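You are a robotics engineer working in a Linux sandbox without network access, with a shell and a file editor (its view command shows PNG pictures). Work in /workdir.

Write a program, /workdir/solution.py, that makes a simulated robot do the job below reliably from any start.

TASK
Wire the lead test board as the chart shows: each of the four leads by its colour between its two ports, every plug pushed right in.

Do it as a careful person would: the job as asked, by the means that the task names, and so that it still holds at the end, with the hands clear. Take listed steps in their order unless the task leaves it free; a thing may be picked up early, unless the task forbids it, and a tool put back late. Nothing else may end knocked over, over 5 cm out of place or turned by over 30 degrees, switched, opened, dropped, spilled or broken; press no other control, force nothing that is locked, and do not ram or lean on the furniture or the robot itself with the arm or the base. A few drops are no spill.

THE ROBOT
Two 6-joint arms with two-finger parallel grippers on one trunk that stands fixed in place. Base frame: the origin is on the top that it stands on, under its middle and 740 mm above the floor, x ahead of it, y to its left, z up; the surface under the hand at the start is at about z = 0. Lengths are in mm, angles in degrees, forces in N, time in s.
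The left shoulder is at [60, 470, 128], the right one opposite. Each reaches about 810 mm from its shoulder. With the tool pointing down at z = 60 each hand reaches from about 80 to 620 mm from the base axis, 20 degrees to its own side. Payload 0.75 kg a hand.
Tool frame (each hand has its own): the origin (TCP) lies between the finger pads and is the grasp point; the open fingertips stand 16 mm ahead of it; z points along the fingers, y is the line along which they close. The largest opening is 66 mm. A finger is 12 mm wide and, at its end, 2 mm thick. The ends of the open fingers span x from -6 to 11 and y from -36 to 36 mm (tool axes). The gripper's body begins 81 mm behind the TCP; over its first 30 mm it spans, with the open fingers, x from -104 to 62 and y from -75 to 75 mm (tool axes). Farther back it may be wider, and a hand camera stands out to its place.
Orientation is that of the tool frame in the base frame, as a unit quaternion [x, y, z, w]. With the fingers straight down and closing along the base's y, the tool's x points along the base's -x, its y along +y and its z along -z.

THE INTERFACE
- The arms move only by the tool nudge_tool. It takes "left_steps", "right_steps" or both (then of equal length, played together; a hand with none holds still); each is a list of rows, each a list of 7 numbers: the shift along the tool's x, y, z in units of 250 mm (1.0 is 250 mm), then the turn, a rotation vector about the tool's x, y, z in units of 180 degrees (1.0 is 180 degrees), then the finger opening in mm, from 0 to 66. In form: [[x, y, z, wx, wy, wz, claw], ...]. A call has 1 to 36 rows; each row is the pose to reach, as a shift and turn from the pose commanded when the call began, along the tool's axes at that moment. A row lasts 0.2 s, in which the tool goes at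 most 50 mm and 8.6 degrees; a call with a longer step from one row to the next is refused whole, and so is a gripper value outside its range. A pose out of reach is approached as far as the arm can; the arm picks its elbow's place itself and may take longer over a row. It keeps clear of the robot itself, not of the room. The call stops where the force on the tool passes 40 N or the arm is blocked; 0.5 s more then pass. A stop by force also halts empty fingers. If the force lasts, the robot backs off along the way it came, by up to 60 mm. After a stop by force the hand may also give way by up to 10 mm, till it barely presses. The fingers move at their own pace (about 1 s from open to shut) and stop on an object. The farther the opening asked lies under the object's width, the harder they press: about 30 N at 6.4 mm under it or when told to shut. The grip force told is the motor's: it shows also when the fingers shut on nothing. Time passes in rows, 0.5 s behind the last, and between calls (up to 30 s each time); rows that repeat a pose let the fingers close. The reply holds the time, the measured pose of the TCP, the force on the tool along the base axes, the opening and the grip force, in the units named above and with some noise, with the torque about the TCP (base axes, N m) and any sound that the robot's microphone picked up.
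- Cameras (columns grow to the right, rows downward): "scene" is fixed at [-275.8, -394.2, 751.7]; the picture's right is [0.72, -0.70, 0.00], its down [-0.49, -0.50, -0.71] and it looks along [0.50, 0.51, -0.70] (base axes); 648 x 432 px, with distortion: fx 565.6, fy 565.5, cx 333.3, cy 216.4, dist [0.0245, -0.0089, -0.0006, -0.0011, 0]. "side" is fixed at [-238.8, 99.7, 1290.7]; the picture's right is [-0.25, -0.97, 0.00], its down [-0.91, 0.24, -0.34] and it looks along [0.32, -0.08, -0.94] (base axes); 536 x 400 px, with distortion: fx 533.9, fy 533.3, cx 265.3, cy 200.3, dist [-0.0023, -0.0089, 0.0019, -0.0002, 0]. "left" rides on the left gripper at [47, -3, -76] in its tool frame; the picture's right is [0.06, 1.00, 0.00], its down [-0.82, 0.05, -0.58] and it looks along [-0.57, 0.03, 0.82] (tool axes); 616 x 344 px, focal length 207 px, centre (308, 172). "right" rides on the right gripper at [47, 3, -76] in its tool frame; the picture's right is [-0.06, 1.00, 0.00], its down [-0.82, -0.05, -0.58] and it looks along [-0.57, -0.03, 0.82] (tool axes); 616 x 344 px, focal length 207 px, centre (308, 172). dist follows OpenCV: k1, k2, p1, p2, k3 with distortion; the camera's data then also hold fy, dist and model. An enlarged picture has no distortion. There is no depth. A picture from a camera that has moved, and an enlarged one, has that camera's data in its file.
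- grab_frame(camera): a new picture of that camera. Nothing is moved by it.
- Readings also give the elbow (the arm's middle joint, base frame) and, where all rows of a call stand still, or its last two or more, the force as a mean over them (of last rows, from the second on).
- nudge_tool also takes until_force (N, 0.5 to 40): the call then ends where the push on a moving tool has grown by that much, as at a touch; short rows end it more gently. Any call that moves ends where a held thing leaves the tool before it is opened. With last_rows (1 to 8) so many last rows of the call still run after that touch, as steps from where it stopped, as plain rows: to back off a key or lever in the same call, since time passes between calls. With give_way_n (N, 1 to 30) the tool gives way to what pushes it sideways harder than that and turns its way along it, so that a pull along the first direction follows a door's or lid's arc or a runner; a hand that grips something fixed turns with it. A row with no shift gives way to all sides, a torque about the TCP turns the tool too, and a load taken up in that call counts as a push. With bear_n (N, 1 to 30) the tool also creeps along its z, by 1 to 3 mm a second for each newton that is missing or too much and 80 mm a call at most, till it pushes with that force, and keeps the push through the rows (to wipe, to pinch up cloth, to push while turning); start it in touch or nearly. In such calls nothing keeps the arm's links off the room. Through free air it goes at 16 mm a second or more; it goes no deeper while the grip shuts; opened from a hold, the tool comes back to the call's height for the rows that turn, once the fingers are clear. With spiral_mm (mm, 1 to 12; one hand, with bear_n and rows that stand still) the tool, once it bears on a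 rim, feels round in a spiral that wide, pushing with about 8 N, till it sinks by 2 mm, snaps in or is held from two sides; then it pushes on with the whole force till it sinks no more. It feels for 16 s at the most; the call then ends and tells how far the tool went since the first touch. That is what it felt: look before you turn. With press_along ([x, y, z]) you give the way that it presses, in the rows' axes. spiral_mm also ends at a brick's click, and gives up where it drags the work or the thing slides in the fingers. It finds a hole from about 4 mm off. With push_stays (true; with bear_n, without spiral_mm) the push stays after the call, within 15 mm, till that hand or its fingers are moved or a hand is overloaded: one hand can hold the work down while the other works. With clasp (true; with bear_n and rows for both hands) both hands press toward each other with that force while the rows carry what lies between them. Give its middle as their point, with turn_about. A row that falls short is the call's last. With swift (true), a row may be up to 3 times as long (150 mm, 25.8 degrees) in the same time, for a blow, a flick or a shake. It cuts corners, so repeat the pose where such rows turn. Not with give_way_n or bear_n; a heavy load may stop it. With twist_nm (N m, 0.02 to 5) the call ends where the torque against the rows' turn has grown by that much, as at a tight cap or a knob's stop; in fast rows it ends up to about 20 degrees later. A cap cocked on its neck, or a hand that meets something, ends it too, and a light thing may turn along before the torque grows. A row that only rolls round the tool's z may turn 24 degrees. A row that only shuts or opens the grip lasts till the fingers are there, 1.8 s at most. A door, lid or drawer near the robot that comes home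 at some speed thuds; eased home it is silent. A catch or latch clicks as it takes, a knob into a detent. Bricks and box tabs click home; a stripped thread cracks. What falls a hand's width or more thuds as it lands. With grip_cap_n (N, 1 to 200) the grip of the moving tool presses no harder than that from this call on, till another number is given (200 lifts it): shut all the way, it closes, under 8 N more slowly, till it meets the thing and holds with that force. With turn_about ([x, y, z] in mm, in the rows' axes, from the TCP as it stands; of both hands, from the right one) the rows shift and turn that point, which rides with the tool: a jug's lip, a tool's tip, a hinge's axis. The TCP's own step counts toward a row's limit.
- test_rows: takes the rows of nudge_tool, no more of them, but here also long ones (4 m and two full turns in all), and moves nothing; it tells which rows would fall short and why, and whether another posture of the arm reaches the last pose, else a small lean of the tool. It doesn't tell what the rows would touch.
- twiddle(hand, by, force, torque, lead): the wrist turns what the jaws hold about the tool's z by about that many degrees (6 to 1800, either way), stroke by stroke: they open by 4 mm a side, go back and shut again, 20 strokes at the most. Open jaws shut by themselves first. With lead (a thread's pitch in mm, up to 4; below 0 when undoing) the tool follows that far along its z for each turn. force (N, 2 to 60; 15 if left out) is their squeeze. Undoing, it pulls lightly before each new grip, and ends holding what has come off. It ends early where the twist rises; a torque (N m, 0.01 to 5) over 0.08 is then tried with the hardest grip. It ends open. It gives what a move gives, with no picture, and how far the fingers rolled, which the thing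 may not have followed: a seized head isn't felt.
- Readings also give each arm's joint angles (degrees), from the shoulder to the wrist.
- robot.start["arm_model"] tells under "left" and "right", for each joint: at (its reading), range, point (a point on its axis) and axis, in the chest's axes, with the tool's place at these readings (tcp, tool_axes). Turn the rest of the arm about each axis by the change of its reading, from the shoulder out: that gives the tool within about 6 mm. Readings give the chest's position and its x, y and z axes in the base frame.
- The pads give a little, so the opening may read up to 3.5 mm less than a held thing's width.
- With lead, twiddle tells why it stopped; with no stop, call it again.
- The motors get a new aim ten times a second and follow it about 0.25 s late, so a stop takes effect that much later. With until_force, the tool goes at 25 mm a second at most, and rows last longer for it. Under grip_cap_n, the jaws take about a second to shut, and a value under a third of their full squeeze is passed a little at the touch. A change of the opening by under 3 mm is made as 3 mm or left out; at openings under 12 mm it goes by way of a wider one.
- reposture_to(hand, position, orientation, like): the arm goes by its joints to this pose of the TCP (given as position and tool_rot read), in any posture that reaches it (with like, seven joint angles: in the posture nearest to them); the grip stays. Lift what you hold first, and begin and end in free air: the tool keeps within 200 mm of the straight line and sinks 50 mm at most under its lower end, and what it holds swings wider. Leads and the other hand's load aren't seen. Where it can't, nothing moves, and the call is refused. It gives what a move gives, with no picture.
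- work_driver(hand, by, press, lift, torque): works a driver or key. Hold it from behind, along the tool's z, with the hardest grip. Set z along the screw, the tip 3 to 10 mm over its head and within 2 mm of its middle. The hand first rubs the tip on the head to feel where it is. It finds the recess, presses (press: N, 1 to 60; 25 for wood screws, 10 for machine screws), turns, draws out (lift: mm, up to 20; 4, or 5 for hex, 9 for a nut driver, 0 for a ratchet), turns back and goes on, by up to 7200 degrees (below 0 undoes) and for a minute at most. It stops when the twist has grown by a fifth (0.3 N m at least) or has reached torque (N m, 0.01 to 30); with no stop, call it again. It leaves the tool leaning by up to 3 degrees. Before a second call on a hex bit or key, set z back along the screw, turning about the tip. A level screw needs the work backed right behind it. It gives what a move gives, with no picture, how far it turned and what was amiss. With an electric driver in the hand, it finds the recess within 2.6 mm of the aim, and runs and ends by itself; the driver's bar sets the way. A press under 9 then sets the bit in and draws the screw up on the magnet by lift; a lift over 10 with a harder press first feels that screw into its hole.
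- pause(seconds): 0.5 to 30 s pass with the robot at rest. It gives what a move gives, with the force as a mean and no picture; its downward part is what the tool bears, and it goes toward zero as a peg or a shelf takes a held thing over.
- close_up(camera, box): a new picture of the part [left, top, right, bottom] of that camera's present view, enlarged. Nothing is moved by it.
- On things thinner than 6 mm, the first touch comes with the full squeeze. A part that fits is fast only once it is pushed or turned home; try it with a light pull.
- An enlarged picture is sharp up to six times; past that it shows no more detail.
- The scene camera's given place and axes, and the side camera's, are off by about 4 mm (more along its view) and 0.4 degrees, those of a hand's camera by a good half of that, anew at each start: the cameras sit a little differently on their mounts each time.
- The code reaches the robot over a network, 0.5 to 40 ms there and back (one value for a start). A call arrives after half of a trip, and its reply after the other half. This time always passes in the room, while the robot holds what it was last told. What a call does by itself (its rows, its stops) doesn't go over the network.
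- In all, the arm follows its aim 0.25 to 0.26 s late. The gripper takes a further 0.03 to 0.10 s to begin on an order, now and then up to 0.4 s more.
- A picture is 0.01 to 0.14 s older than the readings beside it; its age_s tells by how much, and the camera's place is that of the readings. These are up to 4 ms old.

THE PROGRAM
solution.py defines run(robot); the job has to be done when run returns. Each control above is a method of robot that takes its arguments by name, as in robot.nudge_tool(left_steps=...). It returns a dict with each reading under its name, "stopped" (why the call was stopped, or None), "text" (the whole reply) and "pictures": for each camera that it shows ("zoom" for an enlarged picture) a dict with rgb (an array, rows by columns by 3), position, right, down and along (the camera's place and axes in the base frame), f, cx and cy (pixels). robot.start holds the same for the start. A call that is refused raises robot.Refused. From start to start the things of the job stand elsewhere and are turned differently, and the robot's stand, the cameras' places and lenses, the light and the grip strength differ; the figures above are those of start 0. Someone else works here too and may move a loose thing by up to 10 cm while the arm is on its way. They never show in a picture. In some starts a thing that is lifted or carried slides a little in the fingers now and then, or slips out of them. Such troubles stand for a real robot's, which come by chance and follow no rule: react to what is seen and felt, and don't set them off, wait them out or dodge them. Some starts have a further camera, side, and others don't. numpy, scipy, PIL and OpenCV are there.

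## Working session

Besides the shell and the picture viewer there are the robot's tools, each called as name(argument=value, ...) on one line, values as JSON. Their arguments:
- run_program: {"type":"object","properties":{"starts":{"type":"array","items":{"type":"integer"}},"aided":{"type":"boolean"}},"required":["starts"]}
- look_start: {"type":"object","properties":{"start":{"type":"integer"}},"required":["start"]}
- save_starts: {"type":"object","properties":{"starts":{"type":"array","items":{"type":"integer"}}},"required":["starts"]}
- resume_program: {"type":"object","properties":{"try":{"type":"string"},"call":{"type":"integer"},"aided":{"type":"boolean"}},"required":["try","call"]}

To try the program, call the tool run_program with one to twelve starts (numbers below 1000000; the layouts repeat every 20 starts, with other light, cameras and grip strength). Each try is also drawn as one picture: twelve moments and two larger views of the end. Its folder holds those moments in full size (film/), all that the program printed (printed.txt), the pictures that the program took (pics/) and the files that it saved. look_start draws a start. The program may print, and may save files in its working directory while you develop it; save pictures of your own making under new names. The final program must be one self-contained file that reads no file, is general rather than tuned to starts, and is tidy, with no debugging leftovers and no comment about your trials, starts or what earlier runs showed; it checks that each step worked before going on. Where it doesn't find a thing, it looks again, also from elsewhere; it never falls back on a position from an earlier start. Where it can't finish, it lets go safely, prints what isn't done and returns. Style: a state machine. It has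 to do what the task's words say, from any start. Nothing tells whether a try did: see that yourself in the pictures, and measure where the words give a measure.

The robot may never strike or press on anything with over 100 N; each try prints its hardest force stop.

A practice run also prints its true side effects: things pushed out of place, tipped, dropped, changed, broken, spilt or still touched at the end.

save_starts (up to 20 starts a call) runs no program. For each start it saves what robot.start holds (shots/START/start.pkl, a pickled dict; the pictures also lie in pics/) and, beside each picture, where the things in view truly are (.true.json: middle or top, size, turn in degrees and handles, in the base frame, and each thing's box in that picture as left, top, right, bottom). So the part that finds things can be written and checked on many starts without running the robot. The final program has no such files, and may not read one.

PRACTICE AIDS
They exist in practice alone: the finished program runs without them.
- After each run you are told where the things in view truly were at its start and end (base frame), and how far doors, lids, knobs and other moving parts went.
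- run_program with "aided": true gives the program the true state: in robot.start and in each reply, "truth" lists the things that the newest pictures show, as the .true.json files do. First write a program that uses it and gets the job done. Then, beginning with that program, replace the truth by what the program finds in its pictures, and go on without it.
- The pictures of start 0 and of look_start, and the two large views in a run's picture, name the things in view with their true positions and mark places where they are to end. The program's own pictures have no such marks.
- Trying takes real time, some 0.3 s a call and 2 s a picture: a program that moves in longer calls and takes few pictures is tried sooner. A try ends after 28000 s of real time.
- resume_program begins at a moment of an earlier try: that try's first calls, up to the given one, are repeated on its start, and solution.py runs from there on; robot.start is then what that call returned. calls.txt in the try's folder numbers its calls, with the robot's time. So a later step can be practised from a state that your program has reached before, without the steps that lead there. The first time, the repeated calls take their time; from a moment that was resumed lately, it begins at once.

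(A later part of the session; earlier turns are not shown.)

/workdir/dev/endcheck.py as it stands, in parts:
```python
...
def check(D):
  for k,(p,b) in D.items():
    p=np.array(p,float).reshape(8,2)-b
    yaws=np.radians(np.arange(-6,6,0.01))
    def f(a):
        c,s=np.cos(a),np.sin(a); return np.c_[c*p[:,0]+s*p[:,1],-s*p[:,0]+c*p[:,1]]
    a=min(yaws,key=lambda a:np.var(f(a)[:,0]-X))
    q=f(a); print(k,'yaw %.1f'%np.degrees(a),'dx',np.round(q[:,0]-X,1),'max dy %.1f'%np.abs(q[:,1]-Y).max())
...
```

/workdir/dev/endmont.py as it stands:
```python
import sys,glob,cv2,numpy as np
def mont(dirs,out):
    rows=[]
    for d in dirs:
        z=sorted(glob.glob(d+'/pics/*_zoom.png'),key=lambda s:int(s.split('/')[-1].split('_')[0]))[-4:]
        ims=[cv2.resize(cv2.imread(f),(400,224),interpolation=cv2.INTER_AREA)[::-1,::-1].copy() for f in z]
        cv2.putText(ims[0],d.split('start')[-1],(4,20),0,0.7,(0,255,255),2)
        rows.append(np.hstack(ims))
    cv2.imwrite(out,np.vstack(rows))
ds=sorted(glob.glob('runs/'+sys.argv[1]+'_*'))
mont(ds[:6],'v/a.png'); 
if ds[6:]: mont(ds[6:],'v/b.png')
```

resume_program(try="034_start600", call=430)

```text
start 600: the program ran to its end; ended at 566 s after 0 calls; force stops 1, the hardest at 40 N; side effects: lead board is still touched; red lead a is still touched; picture: runs/035_start600/film.png
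truly, at the start (base frame, mm): red lead middle [155.0, -214.0, 10.0]; red wide plug middle [124.0, -73.0, 13.0], turned 4.0 degrees; red narrow plug middle [168.0, -69.0, 13.0], turned 4.0 degrees; yellow lead middle [129.0, 213.0, 10.0]; yellow wide plug middle [116.0, 68.0, 13.0], turned -176.0 degrees; yellow barrel plug middle [160.0, 71.0, 14.0], turned -176.0 degrees; blue lead middle [225.0, 218.0, 10.0]; blue wide plug middle [212.0, 74.0, 13.0], turned -176.0 degrees; blue narrow plug middle [256.0, 76.0, 13.0], turned -176.0 degrees; green lead middle [251.0, -208.0, 10.0]; green jack plug middle [220.0, -63.0, 14.0], turned 4.0 degrees; green jack plug middle [264.0, -61.0, 14.0], turned 4.0 degrees; lead test board middle [250.0, 6.0, 69.0], turned -86.0 degrees; wiring chart middle [544.0, 55.0, 133.0], turned -91.0 degrees
truly, at the end (base frame, mm): red lead middle [158.0, 189.0, 29.0]; red wide plug middle [297.0, 126.0, 41.0], turned 93.0 degrees; red narrow plug middle [289.0, 280.0, 40.0], turned -86.0 degrees; yellow lead middle [221.0, 130.0, 31.0]; yellow wide plug middle [291.0, 227.0, 40.0], turned -87.0 degrees; yellow barrel plug middle [308.0, -44.0, 40.0], turned -87.0 degrees; blue lead middle [258.0, -32.0, 20.0]; blue wide plug middle [300.0, 72.0, 40.0], turned -87.0 degrees; blue narrow plug middle [318.0, -209.0, 40.0], turned -87.0 degrees; green lead middle [247.0, -226.0, 22.0]; green jack plug middle [314.0, -98.0, 40.0], turned -86.0 degrees; green jack plug middle [324.0, -262.0, 40.0], turned -87.0 degrees; lead test board middle [250.0, 5.0, 69.0], turned -87.0 degrees; wiring chart middle [544.0, 55.0, 133.0], turned -91.0 degrees; blue polishing cloth middle [308.0, 524.0, 18.0], its own corners [[249.0, 597.0, 9.0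], [287.0, 515.0, 1.0], [296.0, 469.0, 4.0], [362.0, 604.0, 1.0]], 26% lying open
['heard: snap'] 566.0
```

```bash
cd /workdir; cp dev/solution_clean3.py solution.py; md5sum solution.py
```

```text
b31f46b68ef7c1b032d1e79a52029209  solution.py
```

```bash
cd /workdir/dev; python - <<'E'
from endcheck import check
check({
600:([297,126,289,280,291,227,308,-44,300,72,318,-209,314,-98,324,-262],[250,6]),
601:([364,119,363,274,363,220,366,-51,365,65,368,-216,370,-105,371,-270],[311,1]),
602:([404,72,409,227,407,173,399,-98,402,18,394,-263,400,-152,395,-317],[346,-43]),
603:([417,231,418,386,417,332,418,62,417,178,419,-103,421,8,422,-157],[363,115]),
604:([423,85,427,239,425,186,419,-86,422,31,416,-250,422,-140,418,-305],[366,-32]),
605:([344,107,342,262,343,208,347,-63,345,53,350,-228,351,-117,354,-282],[292,-11]),
606:([401,61,406,216,404,162,398,-109,400,8,394,-273,400,-163,396,-328],[344,-54]),
607:([361,128,365,282,364,229,358,-43,360,74,355,-208,360,-97,356,-262],[304,11]),
608:([344,108,343,263,343,209,346,-62,345,54,348,-226,350,-116,352,-281],[291,-9]),
609:([417,76,419,230,418,176,415,-94,416,22,414,-259,418,-149,416,-313],[361,-41]),
610:([358,121,356,275,356,222,360,-50,358,67,362,-215,364,-104,365,-269],[305,3]),
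611:([401,158,400,312,400,259,403,-12,402,104,405,-176,407,-67,409,-231],[348,40]),
})
E
cd /workdir; python dev/endmont.py 034
```

```text
600 yaw 3.4 dx [-0.2 -0.  -0.2  0.  -0.5 -0.2 -0.2 -0. ] max dy 1.1
601 yaw 0.5 dx [-0.2 -0.7 -0.2 -0.4  0.3 -0.4  0.1 -0.5] max dy 0.7
602 yaw -1.8 dx [ 0.1 -0.8 -0.1 -0.2 -0.2 -0.4 -0.5 -0.3] max dy 0.5
603 yaw 0.1 dx [-0.   0.4  0.2 -0.  -0.1  0.2 -0.2  0.4] max dy 1.4
604 yaw -1.3 dx [ 0.1 -0.3 -0.1 -0.7  0.3 -0.5  0.5  0.1] max dy 1.4
605 yaw 0.9 dx [-0.5 -1.   0.1 -0.7 -0.3 -0.7 -0.6 -0.2] max dy 0.3
606 yaw -1.4 dx [-0.   0.3  0.6  0.4  0.2 -0.2  0.7  0.5] max dy 0.9
607 yaw -1.3 dx [ 0.1 -0.2  0.9  0.3  0.3  0.5  0.4  0. ] max dy 1.1
608 yaw 0.6 dx [-0.1 -0.4  0.  -0.5  0.4 -0.6 -0.   0.2] max dy 0.9
609 yaw -0.6 dx [ 0.4 -0.3  0.3 -0.3  0.   0.1  0.3  0.1] max dy 0.8
610 yaw 0.7 dx [ 0.1 -1.2 -0.8 -0.5 -0.6 -0.8 -0.1 -1. ] max dy 0.9
611 yaw 0.6 dx [-0.  -0.4  0.  -0.5  0.4 -0.6 -0.   0.2] max dy 1.6
```

View /workdir/v/a.png

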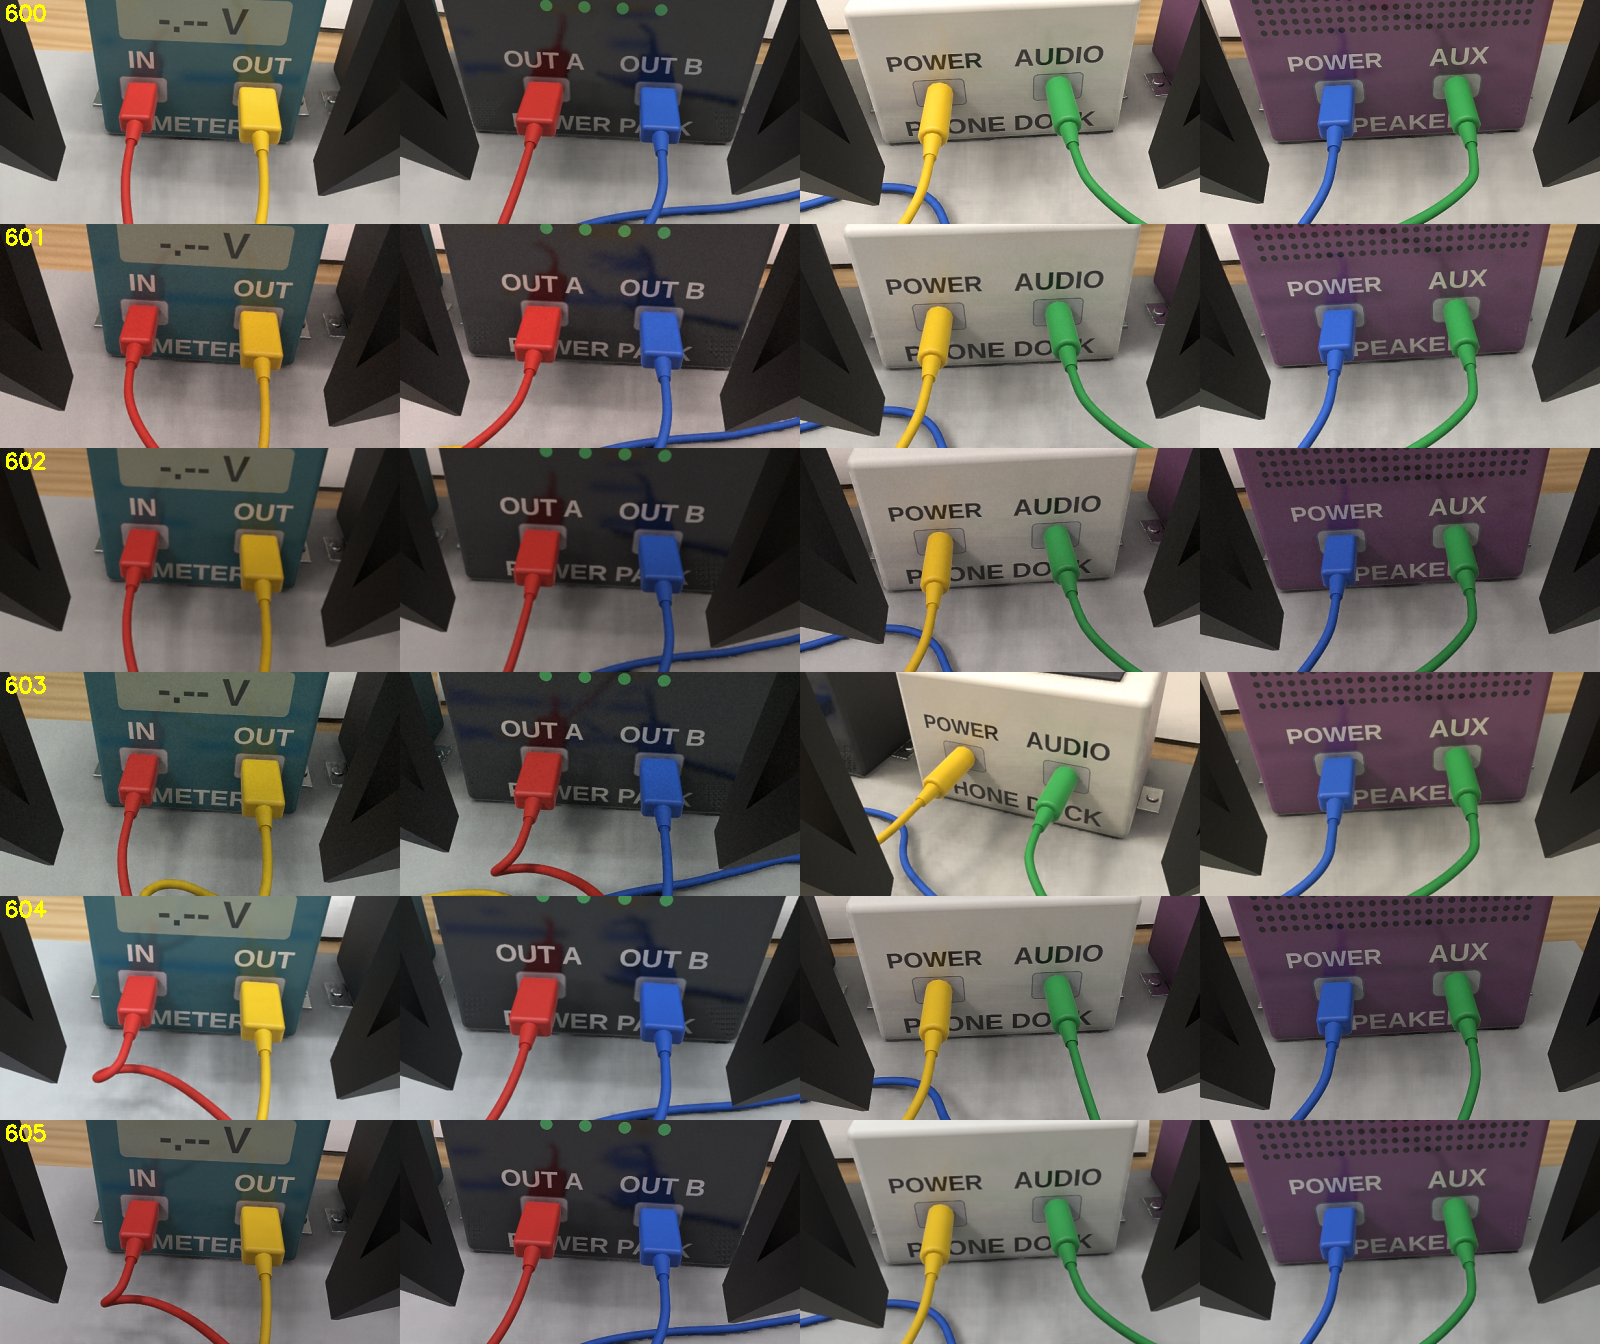

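View /workdir/v/b.png

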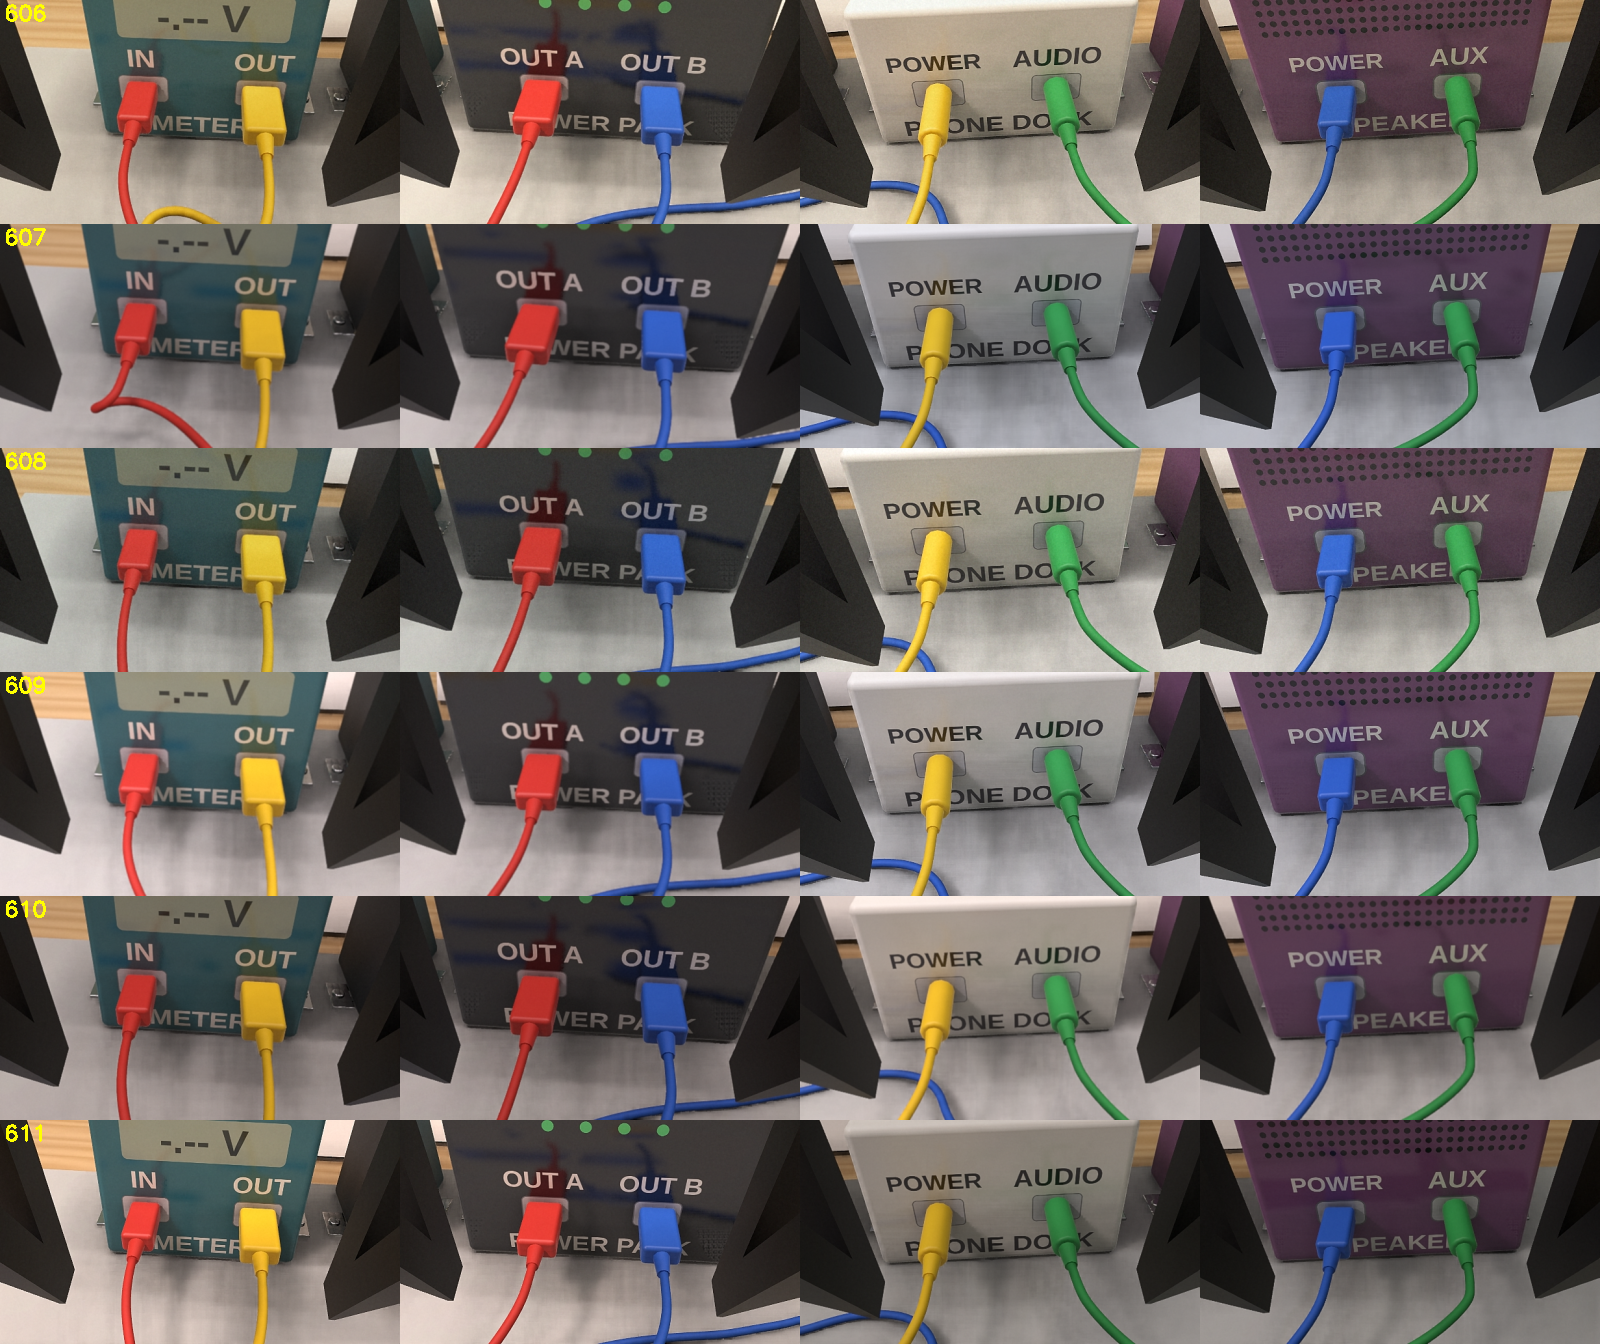

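run_program(starts=[612,613,614,615,616,617,618,619,8140,36524,270706,654322])

```text
start 612: the program ran to its end; ended at 557 s after 401 calls; force stops 0; side effects: none; picture: runs/036_start612/film.png
truly, at the start (base frame, mm): red lead middle [232.0, -114.0, 10.0]; red wide plug middle [210.0, 29.0, 13.0], turned 0.0 degrees; red narrow plug middle [254.0, 30.0, 13.0], turned 0.0 degrees; yellow lead middle [232.0, 314.0, 10.0]; yellow wide plug middle [210.0, 170.0, 13.0], turned -180.0 degrees; yellow barrel plug middle [254.0, 170.0, 14.0], turned -180.0 degrees; blue lead middle [328.0, 313.0, 10.0]; blue wide plug middle [306.0, 170.0, 13.0], turned -180.0 degrees; blue narrow plug middle [350.0, 169.0, 13.0], turned -180.0 degrees; green lead middle [328.0, -114.0, 10.0]; green jack plug middle [306.0, 32.0, 14.0], turned 0.0 degrees; green jack plug middle [350.0, 32.0, 14.0], turned 0.0 degrees; lead test board middle [340.0, 99.0, 69.0], turned -90.0 degrees; wiring chart middle [643.0, 149.0, 133.0], turned -91.0 degrees; blue polishing cloth middle [408.0, 624.0, 18.0], its own corners [[349.0, 697.0, 9.0], [387.0, 615.0, 1.0], [396.0, 569.0, 4.0], [462.0, 704.0, 1.0]], 26% lying open
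truly, at the end (base frame, mm): red lead middle [333.0, 236.0, 24.0]; red wide plug middle [395.0, 217.0, 40.0], turned -90.0 degrees; red narrow plug middle [396.0, 371.0, 40.0], turned -90.0 degrees; yellow lead middle [332.0, 218.0, 26.0]; yellow wide plug middle [395.0, 317.0, 40.0], turned -90.0 degrees; yellow barrel plug middle [396.0, 46.0, 40.0], turned -90.0 degrees; blue lead middle [350.0, 70.0, 23.0]; blue wide plug middle [395.0, 162.0, 40.0], turned -90.0 degrees; blue narrow plug middle [396.0, -119.0, 40.0], turned -91.0 degrees; green lead middle [323.0, -130.0, 21.0]; green jack plug middle [399.0, -8.0, 40.0], turned -90.0 degrees; green jack plug middle [399.0, -173.0, 40.0], turned -90.0 degrees; blue polishing cloth middle [408.0, 624.0, 18.0], its own corners [[349.0, 697.0, 9.0], [387.0, 615.0, 1.0], [396.0, 569.0, 4.0], [462.0, 704.0, 1.0]], 26% lying open; purple t-shirt middle [468.0, -467.0, 44.0], its own corners (two of the hem, then the upper outer ends) [[562.0, -459.0, 4.0], [458.0, -486.0, 2.0], [549.0, -339.0, 12.0], [537.0, -527.0, 1.0]], the middle of its top edge [358.0, -436.0, 4.0], 12% lying open; lead test board middle [341.0, 99.0, 69.0], turned -90.0 degrees
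All eight plugs are in as the chart shows.

start 613: the program ran to its end; ended at 547 s after 415 calls; force stops 0; side effects: none; picture: runs/036_start613/film.png
truly, at the start (base frame, mm): red lead middle [212.0, -239.0, 10.0]; red wide plug middle [195.0, -95.0, 13.0], turned -2.0 degrees; red narrow plug middle [239.0, -96.0, 13.0], turned -2.0 degrees; yellow lead middle [227.0, 189.0, 10.0]; yellow wide plug middle [200.0, 46.0, 13.0], turned 178.0 degrees; yellow barrel plug middle [244.0, 44.0, 14.0], turned 178.0 degrees; blue lead middle [323.0, 185.0, 10.0]; blue wide plug middle [296.0, 43.0, 13.0], turned 178.0 degrees; blue narrow plug middle [340.0, 40.0, 13.0], turned 178.0 degrees; green lead middle [308.0, -242.0, 10.0]; green jack plug middle [291.0, -95.0, 14.0], turned -2.0 degrees; green jack plug middle [335.0, -97.0, 14.0], turned -2.0 degrees; lead test board middle [328.0, -29.0, 69.0], turned -92.0 degrees; wiring chart middle [636.0, -59.0, 133.0], turned -89.0 degrees
truly, at the end (base frame, mm): red lead middle [303.0, 113.0, 21.0]; red wide plug middle [387.0, 86.0, 41.0], turned -92.0 degrees; red narrow plug middle [393.0, 241.0, 40.0], turned -92.0 degrees; yellow lead middle [318.0, 88.0, 25.0]; yellow wide plug middle [391.0, 187.0, 40.0], turned -92.0 degrees; yellow barrel plug middle [381.0, -83.0, 40.0], turned -93.0 degrees; blue lead middle [332.0, -66.0, 24.0]; blue wide plug middle [385.0, 33.0, 40.0], turned -92.0 degrees; blue narrow plug middle [376.0, -249.0, 40.0], turned -92.0 degrees; green lead middle [249.0, -223.0, 20.0]; green jack plug middle [383.0, -138.0, 40.0], turned -92.0 degrees; green jack plug middle [377.0, -303.0, 40.0], turned -92.0 degrees; blue polishing cloth middle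 [408.0, 474.0, 18.0], its own corners [[349.0, 547.0, 9.0], [387.0, 465.0, 1.0], [396.0, 419.0, 4.0], [462.0, 554.0, 1.0]], 26% lying open; lead test board middle [328.0, -29.0, 69.0], turned -92.0 degrees; purple t-shirt middle [469.0, -617.0, 44.0], its own corners (two of the hem, then the upper outer ends) [[562.0, -609.0, 4.0], [458.0, -636.0, 2.0], [549.0, -489.0, 12.0], [537.0, -677.0, 1.0]], the middle of its top edge [358.0, -586.0, 4.0], 12% lying open
All eight plugs are in as the chart shows.

start 614: the program ran to its end; ended at 568 s after 421 calls; force stops 0; side effects: none; picture: runs/036_start614/film.png
truly, at the start (base frame, mm): red lead middle [219.0, -221.0, 10.0]; red wide plug middle [197.0, -78.0, 13.0], turned 0.0 degrees; red narrow plug middle [241.0, -77.0, 13.0], turned 0.0 degrees; yellow lead middle [218.0, 208.0, 10.0]; yellow wide plug middle [196.0, 63.0, 13.0], turned -180.0 degrees; yellow barrel plug middle [240.0, 63.0, 14.0], turned -180.0 degrees; blue lead middle [314.0, 207.0, 10.0]; blue wide plug middle [292.0, 64.0, 13.0], turned -180.0 degrees; blue narrow plug middle [336.0, 63.0, 13.0], turned -180.0 degrees; green lead middle [315.0, -221.0, 10.0]; green jack plug middle [293.0, -74.0, 14.0], turned 0.0 degrees; green jack plug middle [337.0, -74.0, 14.0], turned 0.0 degrees; lead test board middle [327.0, -7.0, 69.0], turned -90.0 degrees; wiring chart middle [629.0, -5.0, 133.0], turned -85.0 degrees; blue polishing cloth middle [409.0, 524.0, 18.0], its own corners [[349.0, 597.0, 9.0], [387.0, 515.0, 1.0], [396.0, 469.0, 4.0], [462.0, 604.0, 1.0]], 26% lying open
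truly, at the end (base frame, mm): red lead middle [301.0, 131.0, 25.0]; red wide plug middle [382.0, 110.0, 40.0], turned -90.0 degrees; red narrow plug middle [382.0, 265.0, 40.0], turned -89.0 degrees; yellow lead middle [309.0, 114.0, 22.0]; yellow wide plug middle [382.0, 211.0, 40.0], turned -90.0 degrees; yellow barrel plug middle [383.0, -60.0, 40.0], turned -90.0 degrees; blue lead middle [332.0, -44.0, 20.0]; blue wide plug middle [382.0, 56.0, 40.0], turned -90.0 degrees; blue narrow plug middle [384.0, -225.0, 40.0], turned -91.0 degrees; green lead middle [311.0, -237.0, 22.0]; green jack plug middle [386.0, -114.0, 40.0], turned -89.0 degrees; green jack plug middle [387.0, -279.0, 40.0], turned -90.0 degrees; blue polishing cloth middle [409.0, 524.0, 18.0], its own corners [[349.0, 597.0, 9.0], [387.0, 515.0, 1.0], [396.0, 469.0, 4.0], [462.0, 604.0, 1.0]], 26% lying open; purple t-shirt middle [468.0, -568.0, 44.0], its own corners (two of the hem, then the upper outer ends) [[562.0, -560.0, 4.0], [458.0, -587.0, 2.0], [549.0, -439.0, 12.0], [537.0, -627.0, 1.0]], the middle of its top edge [358.0, -536.0, 4.0], 12% lying open; lead test board middle [328.0, -7.0, 69.0], turned -90.0 degrees
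All eight plugs are in as the chart shows.

start 615: the program ran to its end; ended at 565 s after 439 calls; force stops 0; side effects: none; picture: runs/036_start615/film.png
truly, at the start (base frame, mm): red lead middle [246.0, -213.0, 10.0]; red wide plug middle [223.0, -70.0, 13.0], turned 0.0 degrees; red narrow plug middle [267.0, -69.0, 13.0], turned 0.0 degrees; yellow lead middle [244.0, 215.0, 10.0]; yellow wide plug middle [223.0, 71.0, 13.0], turned -180.0 degrees; yellow barrel plug middle [267.0, 71.0, 14.0], turned -180.0 degrees; blue lead middle [340.0, 215.0, 10.0]; blue wide plug middle [319.0, 71.0, 13.0], turned -180.0 degrees; blue narrow plug middle [363.0, 71.0, 13.0], turned -180.0 degrees; green lead middle [342.0, -213.0, 10.0]; green jack plug middle [319.0, -66.0, 14.0], turned 0.0 degrees; green jack plug middle [363.0, -66.0, 14.0], turned 0.0 degrees; lead test board middle [353.0, 1.0, 69.0], turned -90.0 degrees; wiring chart middle [635.0, 50.0, 133.0], turned -93.0 degrees; blue polishing cloth middle [409.0, 524.0, 18.0], its own corners [[349.0, 597.0, 9.0], [387.0, 515.0, 1.0], [396.0, 469.0, 4.0], [462.0, 604.0, 1.0]], 26% lying open
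truly, at the end (base frame, mm): red lead middle [327.0, 142.0, 21.0]; red wide plug middle [408.0, 118.0, 41.0], turned -90.0 degrees; red narrow plug middle [408.0, 274.0, 40.0], turned -90.0 degrees; yellow lead middle [343.0, 120.0, 23.0]; yellow wide plug middle [408.0, 219.0, 40.0], turned -89.0 degrees; yellow barrel plug middle [409.0, -51.0, 40.0], turned -90.0 degrees; blue lead middle [357.0, -36.0, 20.0]; blue wide plug middle [408.0, 65.0, 40.0], turned -90.0 degrees; blue narrow plug middle [410.0, -217.0, 40.0], turned -90.0 degrees; green lead middle [337.0, -229.0, 22.0]; green jack plug middle [412.0, -106.0, 40.0], turned -89.0 degrees; green jack plug middle [413.0, -270.0, 40.0], turned -90.0 degrees; blue polishing cloth middle [409.0, 524.0, 18.0], its own corners [[349.0, 597.0, 9.0], [387.0, 515.0, 1.0], [396.0, 469.0, 4.0], [462.0, 604.0, 1.0]], 26% lying open; purple t-shirt middle [468.0, -568.0, 44.0], its own corners (two of the hem, then the upper outer ends) [[562.0, -560.0, 4.0], [458.0, -587.0, 2.0], [549.0, -439.0, 12.0], [537.0, -627.0, 1.0]], the middle of its top edge [358.0, -536.0, 4.0], 12% lying open; lead test board middle [354.0, 1.0, 69.0], turned -90.0 degrees; wiring chart middle [635.0, 50.0, 133.0], turned -93.0 degrees
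All eight plugs are in as the chart shows.

start 616: the program ran to its end; ended at 545 s after 414 calls; force stops 0; side effects: none; picture: runs/036_start616/film.png
truly, at the start (base frame, mm): red lead middle [208.0, -227.0, 10.0]; red wide plug middle [181.0, -85.0, 13.0], turned 2.0 degrees; red narrow plug middle [225.0, -82.0, 13.0], turned 2.0 degrees; yellow lead middle [191.0, 201.0, 10.0]; yellow wide plug middle [175.0, 56.0, 13.0], turned -178.0 degrees; yellow barrel plug middle [219.0, 58.0, 14.0], turned -178.0 degrees; blue lead middle [288.0, 204.0, 10.0]; blue wide plug middle [271.0, 60.0, 13.0], turned -178.0 degrees; blue narrow plug middle [315.0, 61.0, 13.0], turned -178.0 degrees; green lead middle [304.0, -223.0, 10.0]; green jack plug middle [276.0, -78.0, 14.0], turned 2.0 degrees; green jack plug middle [320.0, -76.0, 14.0], turned 2.0 degrees; lead test board middle [308.0, -9.0, 69.0], turned -88.0 degrees; wiring chart middle [594.0, 44.0, 133.0], turned -89.0 degrees; blue polishing cloth middle [358.0, 524.0, 18.0], its own corners [[299.0, 597.0, 9.0], [337.0, 515.0, 1.0], [346.0, 469.0, 4.0], [412.0, 604.0, 1.0]], 26% lying open
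truly, at the end (base frame, mm): red lead middle [272.0, 130.0, 20.0]; red wide plug middle [358.0, 110.0, 40.0], turned -88.0 degrees; red narrow plug middle [353.0, 264.0, 40.0], turned -87.0 degrees; yellow lead middle [287.0, 106.0, 26.0]; yellow wide plug middle [354.0, 210.0, 41.0], turned -87.0 degrees; yellow barrel plug middle [365.0, -60.0, 40.0], turned -88.0 degrees; blue lead middle [319.0, -46.0, 20.0]; blue wide plug middle [360.0, 56.0, 40.0], turned -88.0 degrees; blue narrow plug middle [372.0, -225.0, 40.0], turned -88.0 degrees; green lead middle [299.0, -239.0, 22.0]; green jack plug middle [371.0, -114.0, 40.0], turned -87.0 degrees; green jack plug middle [377.0, -279.0, 40.0], turned -88.0 degrees; blue polishing cloth middle [358.0, 524.0, 18.0], its own corners [[299.0, 597.0, 9.0], [337.0, 515.0, 1.0], [346.0, 469.0, 4.0], [412.0, 604.0, 1.0]], 26% lying open; purple t-shirt middle [419.0, -567.0, 44.0], its own corners (two of the hem, then the upper outer ends) [[512.0, -559.0, 4.0], [408.0, -586.0, 2.0], [499.0, -439.0, 12.0], [487.0, -627.0, 1.0]], the middle of its top edge [308.0, -536.0, 4.0], 12% lying open; lead test board middle [309.0, -9.0, 69.0], turned -88.0 degrees
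All eight plugs are in as the chart shows.

start 617: the program ran to its end; ended at 561 s after 420 calls; force stops 1, the hardest at 40 N; side effects: none; picture: runs/036_start617/film.png
truly, at the start (base frame, mm): red lead middle [254.0, -158.0, 10.0]; red wide plug middle [230.0, -15.0, 13.0], turned 1.0 degrees; red narrow plug middle [274.0, -14.0, 13.0], turned 1.0 degrees; yellow lead middle [248.0, 270.0, 10.0]; yellow wide plug middle [228.0, 126.0, 13.0], turned -179.0 degrees; yellow barrel plug middle [272.0, 126.0, 14.0], turned -179.0 degrees; blue lead middle [344.0, 270.0, 10.0]; blue wide plug middle [324.0, 127.0, 13.0], turned -179.0 degrees; blue narrow plug middle [368.0, 127.0, 13.0], turned -179.0 degrees; green lead middle [350.0, -157.0, 10.0]; green jack plug middle [326.0, -11.0, 14.0], turned 1.0 degrees; green jack plug middle [370.0, -10.0, 14.0], turned 1.0 degrees; lead test board middle [359.0, 57.0, 69.0], turned -89.0 degrees; blue polishing cloth middle [408.0, 574.0, 18.0], its own corners [[349.0, 647.0, 9.0], [387.0, 565.0, 1.0], [396.0, 519.0, 4.0], [462.0, 654.0, 1.0]], 26% lying open; wiring chart middle [644.0, 78.0, 133.0], turned -92.0 degrees
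truly, at the end (base frame, mm): red lead middle [349.0, 191.0, 28.0]; red wide plug middle [413.0, 175.0, 41.0], turned -89.0 degrees; red narrow plug middle [412.0, 329.0, 40.0], turned -88.0 degrees; yellow lead middle [343.0, 180.0, 23.0]; yellow wide plug middle [412.0, 276.0, 40.0], turned -90.0 degrees; yellow barrel plug middle [415.0, 5.0, 40.0], turned -90.0 degrees; blue lead middle [370.0, 29.0, 23.0]; blue wide plug middle [413.0, 121.0, 40.0], turned -89.0 degrees; blue narrow plug middle [418.0, -160.0, 40.0], turned -90.0 degrees; green lead middle [345.0, -173.0, 21.0]; green jack plug middle [419.0, -49.0, 40.0], turned -89.0 degrees; green jack plug middle [421.0, -214.0, 40.0], turned -90.0 degrees; blue polishing cloth middle [408.0, 574.0, 18.0], its own corners [[349.0, 647.0, 9.0], [387.0, 565.0, 1.0], [396.0, 519.0, 4.0], [462.0, 654.0, 1.0]], 26% lying open; purple t-shirt middle [468.0, -517.0, 44.0], its own corners (two of the hem, then the upper outer ends) [[562.0, -509.0, 4.0], [458.0, -536.0, 2.0], [549.0, -389.0, 12.0], [537.0, -577.0, 1.0]], the middle of its top edge [358.0, -486.0, 4.0], 12% lying open; lead test board middle [360.0, 57.0, 69.0], turned -89.0 degrees
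All eight plugs are in as the chart shows.

start 618: the program ran to its end; ended at 813 s after 642 calls; force stops 0; side effects: none; picture: runs/036_start618/film.png
truly, at the start (base frame, mm): red lead middle [259.0, -211.0, 10.0]; red wide plug middle [234.0, -69.0, 13.0], turned 1.0 degrees; red narrow plug middle [278.0, -67.0, 13.0], turned 1.0 degrees; yellow lead middle [250.0, 217.0, 10.0]; yellow wide plug middle [231.0, 72.0, 13.0], turned -179.0 degrees; yellow barrel plug middle [275.0, 73.0, 14.0], turned -179.0 degrees; blue lead middle [346.0, 218.0, 10.0]; blue wide plug middle [327.0, 74.0, 13.0], turned -179.0 degrees; blue narrow plug middle [371.0, 74.0, 13.0], turned -179.0 degrees; green lead middle [355.0, -210.0, 10.0]; green jack plug middle [330.0, -63.0, 14.0], turned 1.0 degrees; green jack plug middle [374.0, -62.0, 14.0], turned 1.0 degrees; lead test board middle [362.0, 4.0, 69.0], turned -89.0 degrees; wiring chart middle [646.0, 1.0, 133.0], turned -88.0 degrees; blue polishing cloth middle [409.0, 524.0, 18.0], its own corners [[349.0, 597.0, 9.0], [387.0, 515.0, 1.0], [396.0, 469.0, 4.0], [462.0, 604.0, 1.0]], 26% lying open
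truly, at the end (base frame, mm): red lead middle [321.0, 157.0, 21.0]; red wide plug middle [416.0, 123.0, 40.0], turned -89.0 degrees; red narrow plug middle [413.0, 277.0, 40.0], turned -89.0 degrees; yellow lead middle [346.0, 125.0, 26.0]; yellow wide plug middle [414.0, 223.0, 40.0], turned -89.0 degrees; yellow barrel plug middle [419.0, -47.0, 40.0], turned -89.0 degrees; blue lead middle [306.0, -52.0, 25.0]; blue wide plug middle [416.0, 68.0, 40.0], turned -89.0 degrees; blue narrow plug middle [423.0, -213.0, 40.0], turned -89.0 degrees; green lead middle [359.0, -220.0, 18.0]; green jack plug middle [426.0, -266.0, 40.0], turned -89.0 degrees; green jack plug middle [423.0, -101.0, 40.0], turned -89.0 degrees; blue polishing cloth middle [409.0, 524.0, 18.0], its own corners [[349.0, 597.0, 9.0], [387.0, 515.0, 1.0], [396.0, 469.0, 4.0], [462.0, 604.0, 1.0]], 26% lying open; purple t-shirt middle [468.0, -568.0, 44.0], its own corners (two of the hem, then the upper outer ends) [[562.0, -560.0, 4.0], [458.0, -587.0, 2.0], [549.0, -439.0, 12.0], [537.0, -627.0, 1.0]], the middle of its top edge [358.0, -536.0, 4.0], 12% lying open; lead test board middle [363.0, 4.0, 69.0], turned -89.0 degrees
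All eight plugs are in as the chart shows.

start 619: the program ran to its end; ended at 531 s after 400 calls; force stops 0; side effects: none; picture: runs/036_start619/film.png
truly, at the start (base frame, mm): red lead middle [188.0, -215.0, 10.0]; red wide plug middle [165.0, -72.0, 13.0], turned 0.0 degrees; red narrow plug middle [209.0, -71.0, 13.0], turned 0.0 degrees; yellow lead middle [184.0, 213.0, 10.0]; yellow wide plug middle [164.0, 69.0, 13.0], turned -180.0 degrees; yellow barrel plug middle [208.0, 69.0, 14.0], turned -180.0 degrees; blue lead middle [281.0, 213.0, 10.0]; blue wide plug middle [260.0, 69.0, 13.0], turned -180.0 degrees; blue narrow plug middle [304.0, 69.0, 13.0], turned -180.0 degrees; green lead middle [284.0, -215.0, 10.0]; green jack plug middle [261.0, -68.0, 14.0], turned 0.0 degrees; green jack plug middle [305.0, -68.0, 14.0], turned 0.0 degrees; lead test board middle [294.0, -1.0, 69.0], turned -90.0 degrees; wiring chart middle [593.0, 3.0, 133.0], turned -89.0 degrees; blue polishing cloth middle [358.0, 524.0, 18.0], its own corners [[299.0, 597.0, 9.0], [337.0, 515.0, 1.0], [346.0, 469.0, 4.0], [412.0, 604.0, 1.0]], 26% lying open
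truly, at the end (base frame, mm): red lead middle [259.0, 142.0, 26.0]; red wide plug middle [348.0, 116.0, 40.0], turned -90.0 degrees; red narrow plug middle [348.0, 271.0, 40.0], turned -89.0 degrees; yellow lead middle [275.0, 121.0, 23.0]; yellow wide plug middle [348.0, 217.0, 40.0], turned -90.0 degrees; yellow barrel plug middle [350.0, -54.0, 40.0], turned -90.0 degrees; blue lead middle [300.0, -37.0, 20.0]; blue wide plug middle [349.0, 62.0, 40.0], turned -90.0 degrees; blue narrow plug middle [351.0, -218.0, 40.0], turned -92.0 degrees; green lead middle [278.0, -230.0, 22.0]; green jack plug middle [353.0, -108.0, 40.0], turned -89.0 degrees; green jack plug middle [355.0, -273.0, 40.0], turned -90.0 degrees; blue polishing cloth middle [358.0, 524.0, 18.0], its own corners [[299.0, 597.0, 9.0], [337.0, 515.0, 1.0], [346.0, 469.0, 4.0], [412.0, 604.0, 1.0]], 26% lying open; purple t-shirt middle [419.0, -567.0, 44.0], its own corners (two of the hem, then the upper outer ends) [[512.0, -559.0, 4.0], [408.0, -586.0, 2.0], [499.0, -439.0, 12.0], [487.0, -627.0, 1.0]], the middle of its top edge [308.0, -536.0, 4.0], 12% lying open; lead test board middle [295.0, -1.0, 69.0], turned -90.0 degrees
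All eight plugs are in as the chart shows.

start 8140: the program ran to its end; ended at 524 s after 404 calls; force stops 0; side effects: none; picture: runs/036_start8140/film.png
truly, at the start (base frame, mm): red lead middle [155.0, -214.0, 10.0]; red wide plug middle [124.0, -73.0, 13.0], turned 4.0 degrees; red narrow plug middle [168.0, -69.0, 13.0], turned 4.0 degrees; yellow lead middle [129.0, 213.0, 10.0]; yellow wide plug middle [116.0, 68.0, 13.0], turned -176.0 degrees; yellow barrel plug middle [160.0, 71.0, 14.0], turned -176.0 degrees; blue lead middle [225.0, 218.0, 10.0]; blue wide plug middle [212.0, 74.0, 13.0], turned -176.0 degrees; blue narrow plug middle [256.0, 76.0, 13.0], turned -176.0 degrees; green lead middle [251.0, -208.0, 10.0]; green jack plug middle [220.0, -63.0, 14.0], turned 4.0 degrees; green jack plug middle [264.0, -61.0, 14.0], turned 4.0 degrees; lead test board middle [250.0, 6.0, 69.0], turned -86.0 degrees; wiring chart middle [544.0, 55.0, 133.0], turned -91.0 degrees; blue polishing cloth middle [308.0, 524.0, 18.0], its own corners [[249.0, 597.0, 9.0], [287.0, 515.0, 1.0], [296.0, 469.0, 4.0], [362.0, 604.0, 1.0]], 26% lying open
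truly, at the end (base frame, mm): red lead middle [248.0, 246.0, 45.0]; red wide plug middle [297.0, 127.0, 40.0], turned -90.0 degrees; red narrow plug middle [289.0, 281.0, 40.0], turned -86.0 degrees; yellow lead middle [221.0, 130.0, 30.0]; yellow wide plug middle [291.0, 227.0, 40.0], turned -87.0 degrees; yellow barrel plug middle [308.0, -44.0, 40.0], turned -87.0 degrees; blue lead middle [259.0, -31.0, 20.0]; blue wide plug middle [301.0, 72.0, 40.0], turned -87.0 degrees; blue narrow plug middle [319.0, -208.0, 40.0], turned -88.0 degrees; green lead middle [244.0, -225.0, 23.0]; green jack plug middle [315.0, -98.0, 40.0], turned -86.0 degrees; green jack plug middle [325.0, -262.0, 40.0], turned -87.0 degrees; blue polishing cloth middle [308.0, 524.0, 18.0], its own corners [[249.0, 597.0, 9.0], [287.0, 515.0, 1.0], [296.0, 469.0, 4.0], [362.0, 604.0, 1.0]], 26% lying open; purple t-shirt middle [369.0, -567.0, 44.0], its own corners (two of the hem, then the upper outer ends) [[462.0, -559.0, 4.0], [358.0, -586.0, 2.0], [449.0, -439.0, 12.0], [437.0, -627.0, 1.0]], the middle of its top edge [258.0, -536.0, 4.0], 12% lying open; lead test board middle [251.0, 6.0, 69.0], turned -86.0 degrees
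All eight plugs are in as the chart shows.

start 36524: the program ran to its end; ended at 631 s after 475 calls; force stops 0; side effects: none; picture: runs/036_start36524/film.png
truly, at the start (base frame, mm): red lead middle [252.0, -243.0, 10.0]; red wide plug middle [233.0, -99.0, 13.0], turned -1.0 degrees; red narrow plug middle [277.0, -100.0, 13.0], turned -1.0 degrees; yellow lead middle [261.0, 185.0, 10.0]; yellow wide plug middle [236.0, 42.0, 13.0], turned 179.0 degrees; yellow barrel plug middle [280.0, 40.0, 14.0], turned 179.0 degrees; blue lead middle [358.0, 182.0, 10.0]; blue wide plug middle [332.0, 39.0, 13.0], turned 179.0 degrees; blue narrow plug middle [376.0, 38.0, 13.0], turned 179.0 degrees; green lead middle [348.0, -245.0, 10.0]; green jack plug middle [329.0, -98.0, 14.0], turned -1.0 degrees; green jack plug middle [373.0, -99.0, 14.0], turned -1.0 degrees; lead test board middle [365.0, -32.0, 69.0], turned -91.0 degrees; wiring chart middle [645.0, -35.0, 133.0], turned -90.0 degrees; blue polishing cloth middle [408.0, 474.0, 18.0], its own corners [[349.0, 547.0, 9.0], [387.0, 465.0, 1.0], [396.0, 419.0, 4.0], [462.0, 554.0, 1.0]], 26% lying open
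truly, at the end (base frame, mm): red lead middle [325.0, 163.0, 24.0]; red wide plug middle [423.0, 85.0, 40.0], turned -92.0 degrees; red narrow plug middle [427.0, 239.0, 41.0], turned -91.0 degrees; yellow lead middle [358.0, 90.0, 20.0]; yellow wide plug middle [425.0, 185.0, 40.0], turned -91.0 degrees; yellow barrel plug middle [419.0, -86.0, 40.0], turned -92.0 degrees; blue lead middle [371.0, -70.0, 20.0]; blue wide plug middle [422.0, 30.0, 40.0], turned -92.0 degrees; blue narrow plug middle [416.0, -251.0, 40.0], turned -91.0 degrees; green lead middle [342.0, -261.0, 22.0]; green jack plug middle [421.0, -140.0, 40.0], turned -91.0 degrees; green jack plug middle [418.0, -305.0, 40.0], turned -92.0 degrees; blue polishing cloth middle [408.0, 474.0, 18.0], its own corners [[349.0, 547.0, 9.0], [387.0, 465.0, 1.0], [396.0, 419.0, 4.0], [462.0, 554.0, 1.0]], 26% lying open; purple t-shirt middle [469.0, -617.0, 44.0], its own corners (two of the hem, then the upper outer ends) [[562.0, -609.0, 4.0], [458.0, -636.0, 2.0], [549.0, -489.0, 12.0], [537.0, -677.0, 1.0]], the middle of its top edge [358.0, -586.0, 4.0], 12% lying open; lead test board middle [366.0, -32.0, 69.0], turned -91.0 degrees
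All eight plugs are in as the chart shows.

start 270706: the program ran to its end; ended at 565 s after 432 calls; force stops 0; side effects: none; picture: runs/036_start270706/film.png
truly, at the start (base frame, mm): red lead middle [231.0, -266.0, 10.0]; red wide plug middle [212.0, -122.0, 13.0], turned -1.0 degrees; red narrow plug middle [256.0, -122.0, 13.0], turned -1.0 degrees; yellow lead middle [241.0, 163.0, 10.0]; yellow wide plug middle [215.0, 19.0, 13.0], turned 179.0 degrees; yellow barrel plug middle [259.0, 18.0, 14.0], turned 179.0 degrees; blue lead middle [337.0, 160.0, 10.0]; blue wide plug middle [311.0, 17.0, 13.0], turned 179.0 degrees; blue narrow plug middle [355.0, 15.0, 13.0], turned 179.0 degrees; green lead middle [327.0, -268.0, 10.0]; green jack plug middle [308.0, -121.0, 14.0], turned -1.0 degrees; green jack plug middle [352.0, -122.0, 14.0], turned -1.0 degrees; lead test board middle [344.0, -54.0, 69.0], turned -91.0 degrees; wiring chart middle [637.0, -33.0, 133.0], turned -87.0 degrees
truly, at the end (base frame, mm): red lead middle [325.0, 85.0, 21.0]; red wide plug middle [402.0, 61.0, 41.0], turned -91.0 degrees; red narrow plug middle [406.0, 216.0, 40.0], turned -91.0 degrees; yellow lead middle [332.0, 62.0, 26.0]; yellow wide plug middle [404.0, 162.0, 40.0], turned -91.0 degrees; yellow barrel plug middle [398.0, -109.0, 40.0], turned -92.0 degrees; blue lead middle [349.0, -90.0, 20.0]; blue wide plug middle [401.0, 7.0, 40.0], turned -92.0 degrees; blue narrow plug middle [395.0, -273.0, 40.0], turned -93.0 degrees; green lead middle [320.0, -284.0, 22.0]; green jack plug middle [400.0, -163.0, 40.0], turned -91.0 degrees; green jack plug middle [397.0, -328.0, 40.0], turned -92.0 degrees; blue polishing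 cloth middle [408.0, 474.0, 18.0], its own corners [[349.0, 547.0, 9.0], [387.0, 465.0, 1.0], [396.0, 419.0, 4.0], [462.0, 554.0, 1.0]], 26% lying open; purple t-shirt middle [469.0, -617.0, 44.0], its own corners (two of the hem, then the upper outer ends) [[562.0, -609.0, 4.0], [458.0, -636.0, 2.0], [549.0, -489.0, 12.0], [537.0, -677.0, 1.0]], the middle of its top edge [358.0, -586.0, 4.0], 12% lying open; lead test board middle [345.0, -55.0, 69.0], turned -91.0 degrees
All eight plugs are in as the chart shows.

start 654322: the program ran to its end; ended at 650 s after 487 calls; force stops 0; side effects: none; picture: runs/036_start654322/film.png
truly, at the start (base frame, mm): red lead middle [230.0, -254.0, 10.0]; red wide plug middle [213.0, -110.0, 13.0], turned -2.0 degrees; red narrow plug middle [257.0, -110.0, 13.0], turned -2.0 degrees; yellow lead middle [243.0, 174.0, 10.0]; yellow wide plug middle [217.0, 31.0, 13.0], turned 178.0 degrees; yellow barrel plug middle [261.0, 29.0, 14.0], turned 178.0 degrees; blue lead middle [339.0, 171.0, 10.0]; blue wide plug middle [313.0, 28.0, 13.0], turned 178.0 degrees; blue narrow plug middle [357.0, 26.0, 13.0], turned 178.0 degrees; green lead middle [326.0, -257.0, 10.0]; green jack plug middle [309.0, -109.0, 14.0], turned -2.0 degrees; green jack plug middle [353.0, -111.0, 14.0], turned -2.0 degrees; lead test board middle [345.0, -43.0, 69.0], turned -92.0 degrees; wiring chart middle [632.0, 4.0, 133.0], turned -92.0 degrees; blue polishing cloth middle [409.0, 474.0, 18.0], its own corners [[349.0, 547.0, 9.0], [387.0, 465.0, 1.0], [396.0, 419.0, 4.0], [462.0, 554.0, 1.0]], 26% lying open
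truly, at the end (base frame, mm): red lead middle [279.0, 153.0, 21.0]; red wide plug middle [404.0, 73.0, 40.0], turned -92.0 degrees; red narrow plug middle [409.0, 228.0, 40.0], turned -92.0 degrees; yellow lead middle [335.0, 79.0, 24.0]; yellow wide plug middle [407.0, 174.0, 40.0], turned -92.0 degrees; yellow barrel plug middle [399.0, -97.0, 40.0], turned -92.0 degrees; blue lead middle [353.0, -81.0, 20.0]; blue wide plug middle [402.0, 19.0, 40.0], turned -92.0 degrees; blue narrow plug middle [394.0, -262.0, 40.0], turned -92.0 degrees; green lead middle [319.0, -273.0, 23.0]; green jack plug middle [400.0, -152.0, 40.0], turned -91.0 degrees; green jack plug middle [395.0, -316.0, 40.0], turned -92.0 degrees; blue polishing cloth middle [409.0, 474.0, 18.0], its own corners [[349.0, 547.0, 9.0], [387.0, 465.0, 1.0], [396.0, 419.0, 4.0], [462.0, 554.0, 1.0]], 26% lying open; purple t-shirt middle [468.0, -618.0, 44.0], its own corners (two of the hem, then the upper outer ends) [[562.0, -610.0, 4.0], [458.0, -637.0, 2.0], [549.0, -489.0, 12.0], [537.0, -677.0, 1.0]], the middle of its top edge [358.0, -586.0, 4.0], 12% lying open; lead test board middle [346.0, -43.0, 69.0], turned -92.0 degrees; wiring chart middle [632.0, 4.0, 133.0], turned -92.0 degrees
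All eight plugs are in as the chart shows.
```

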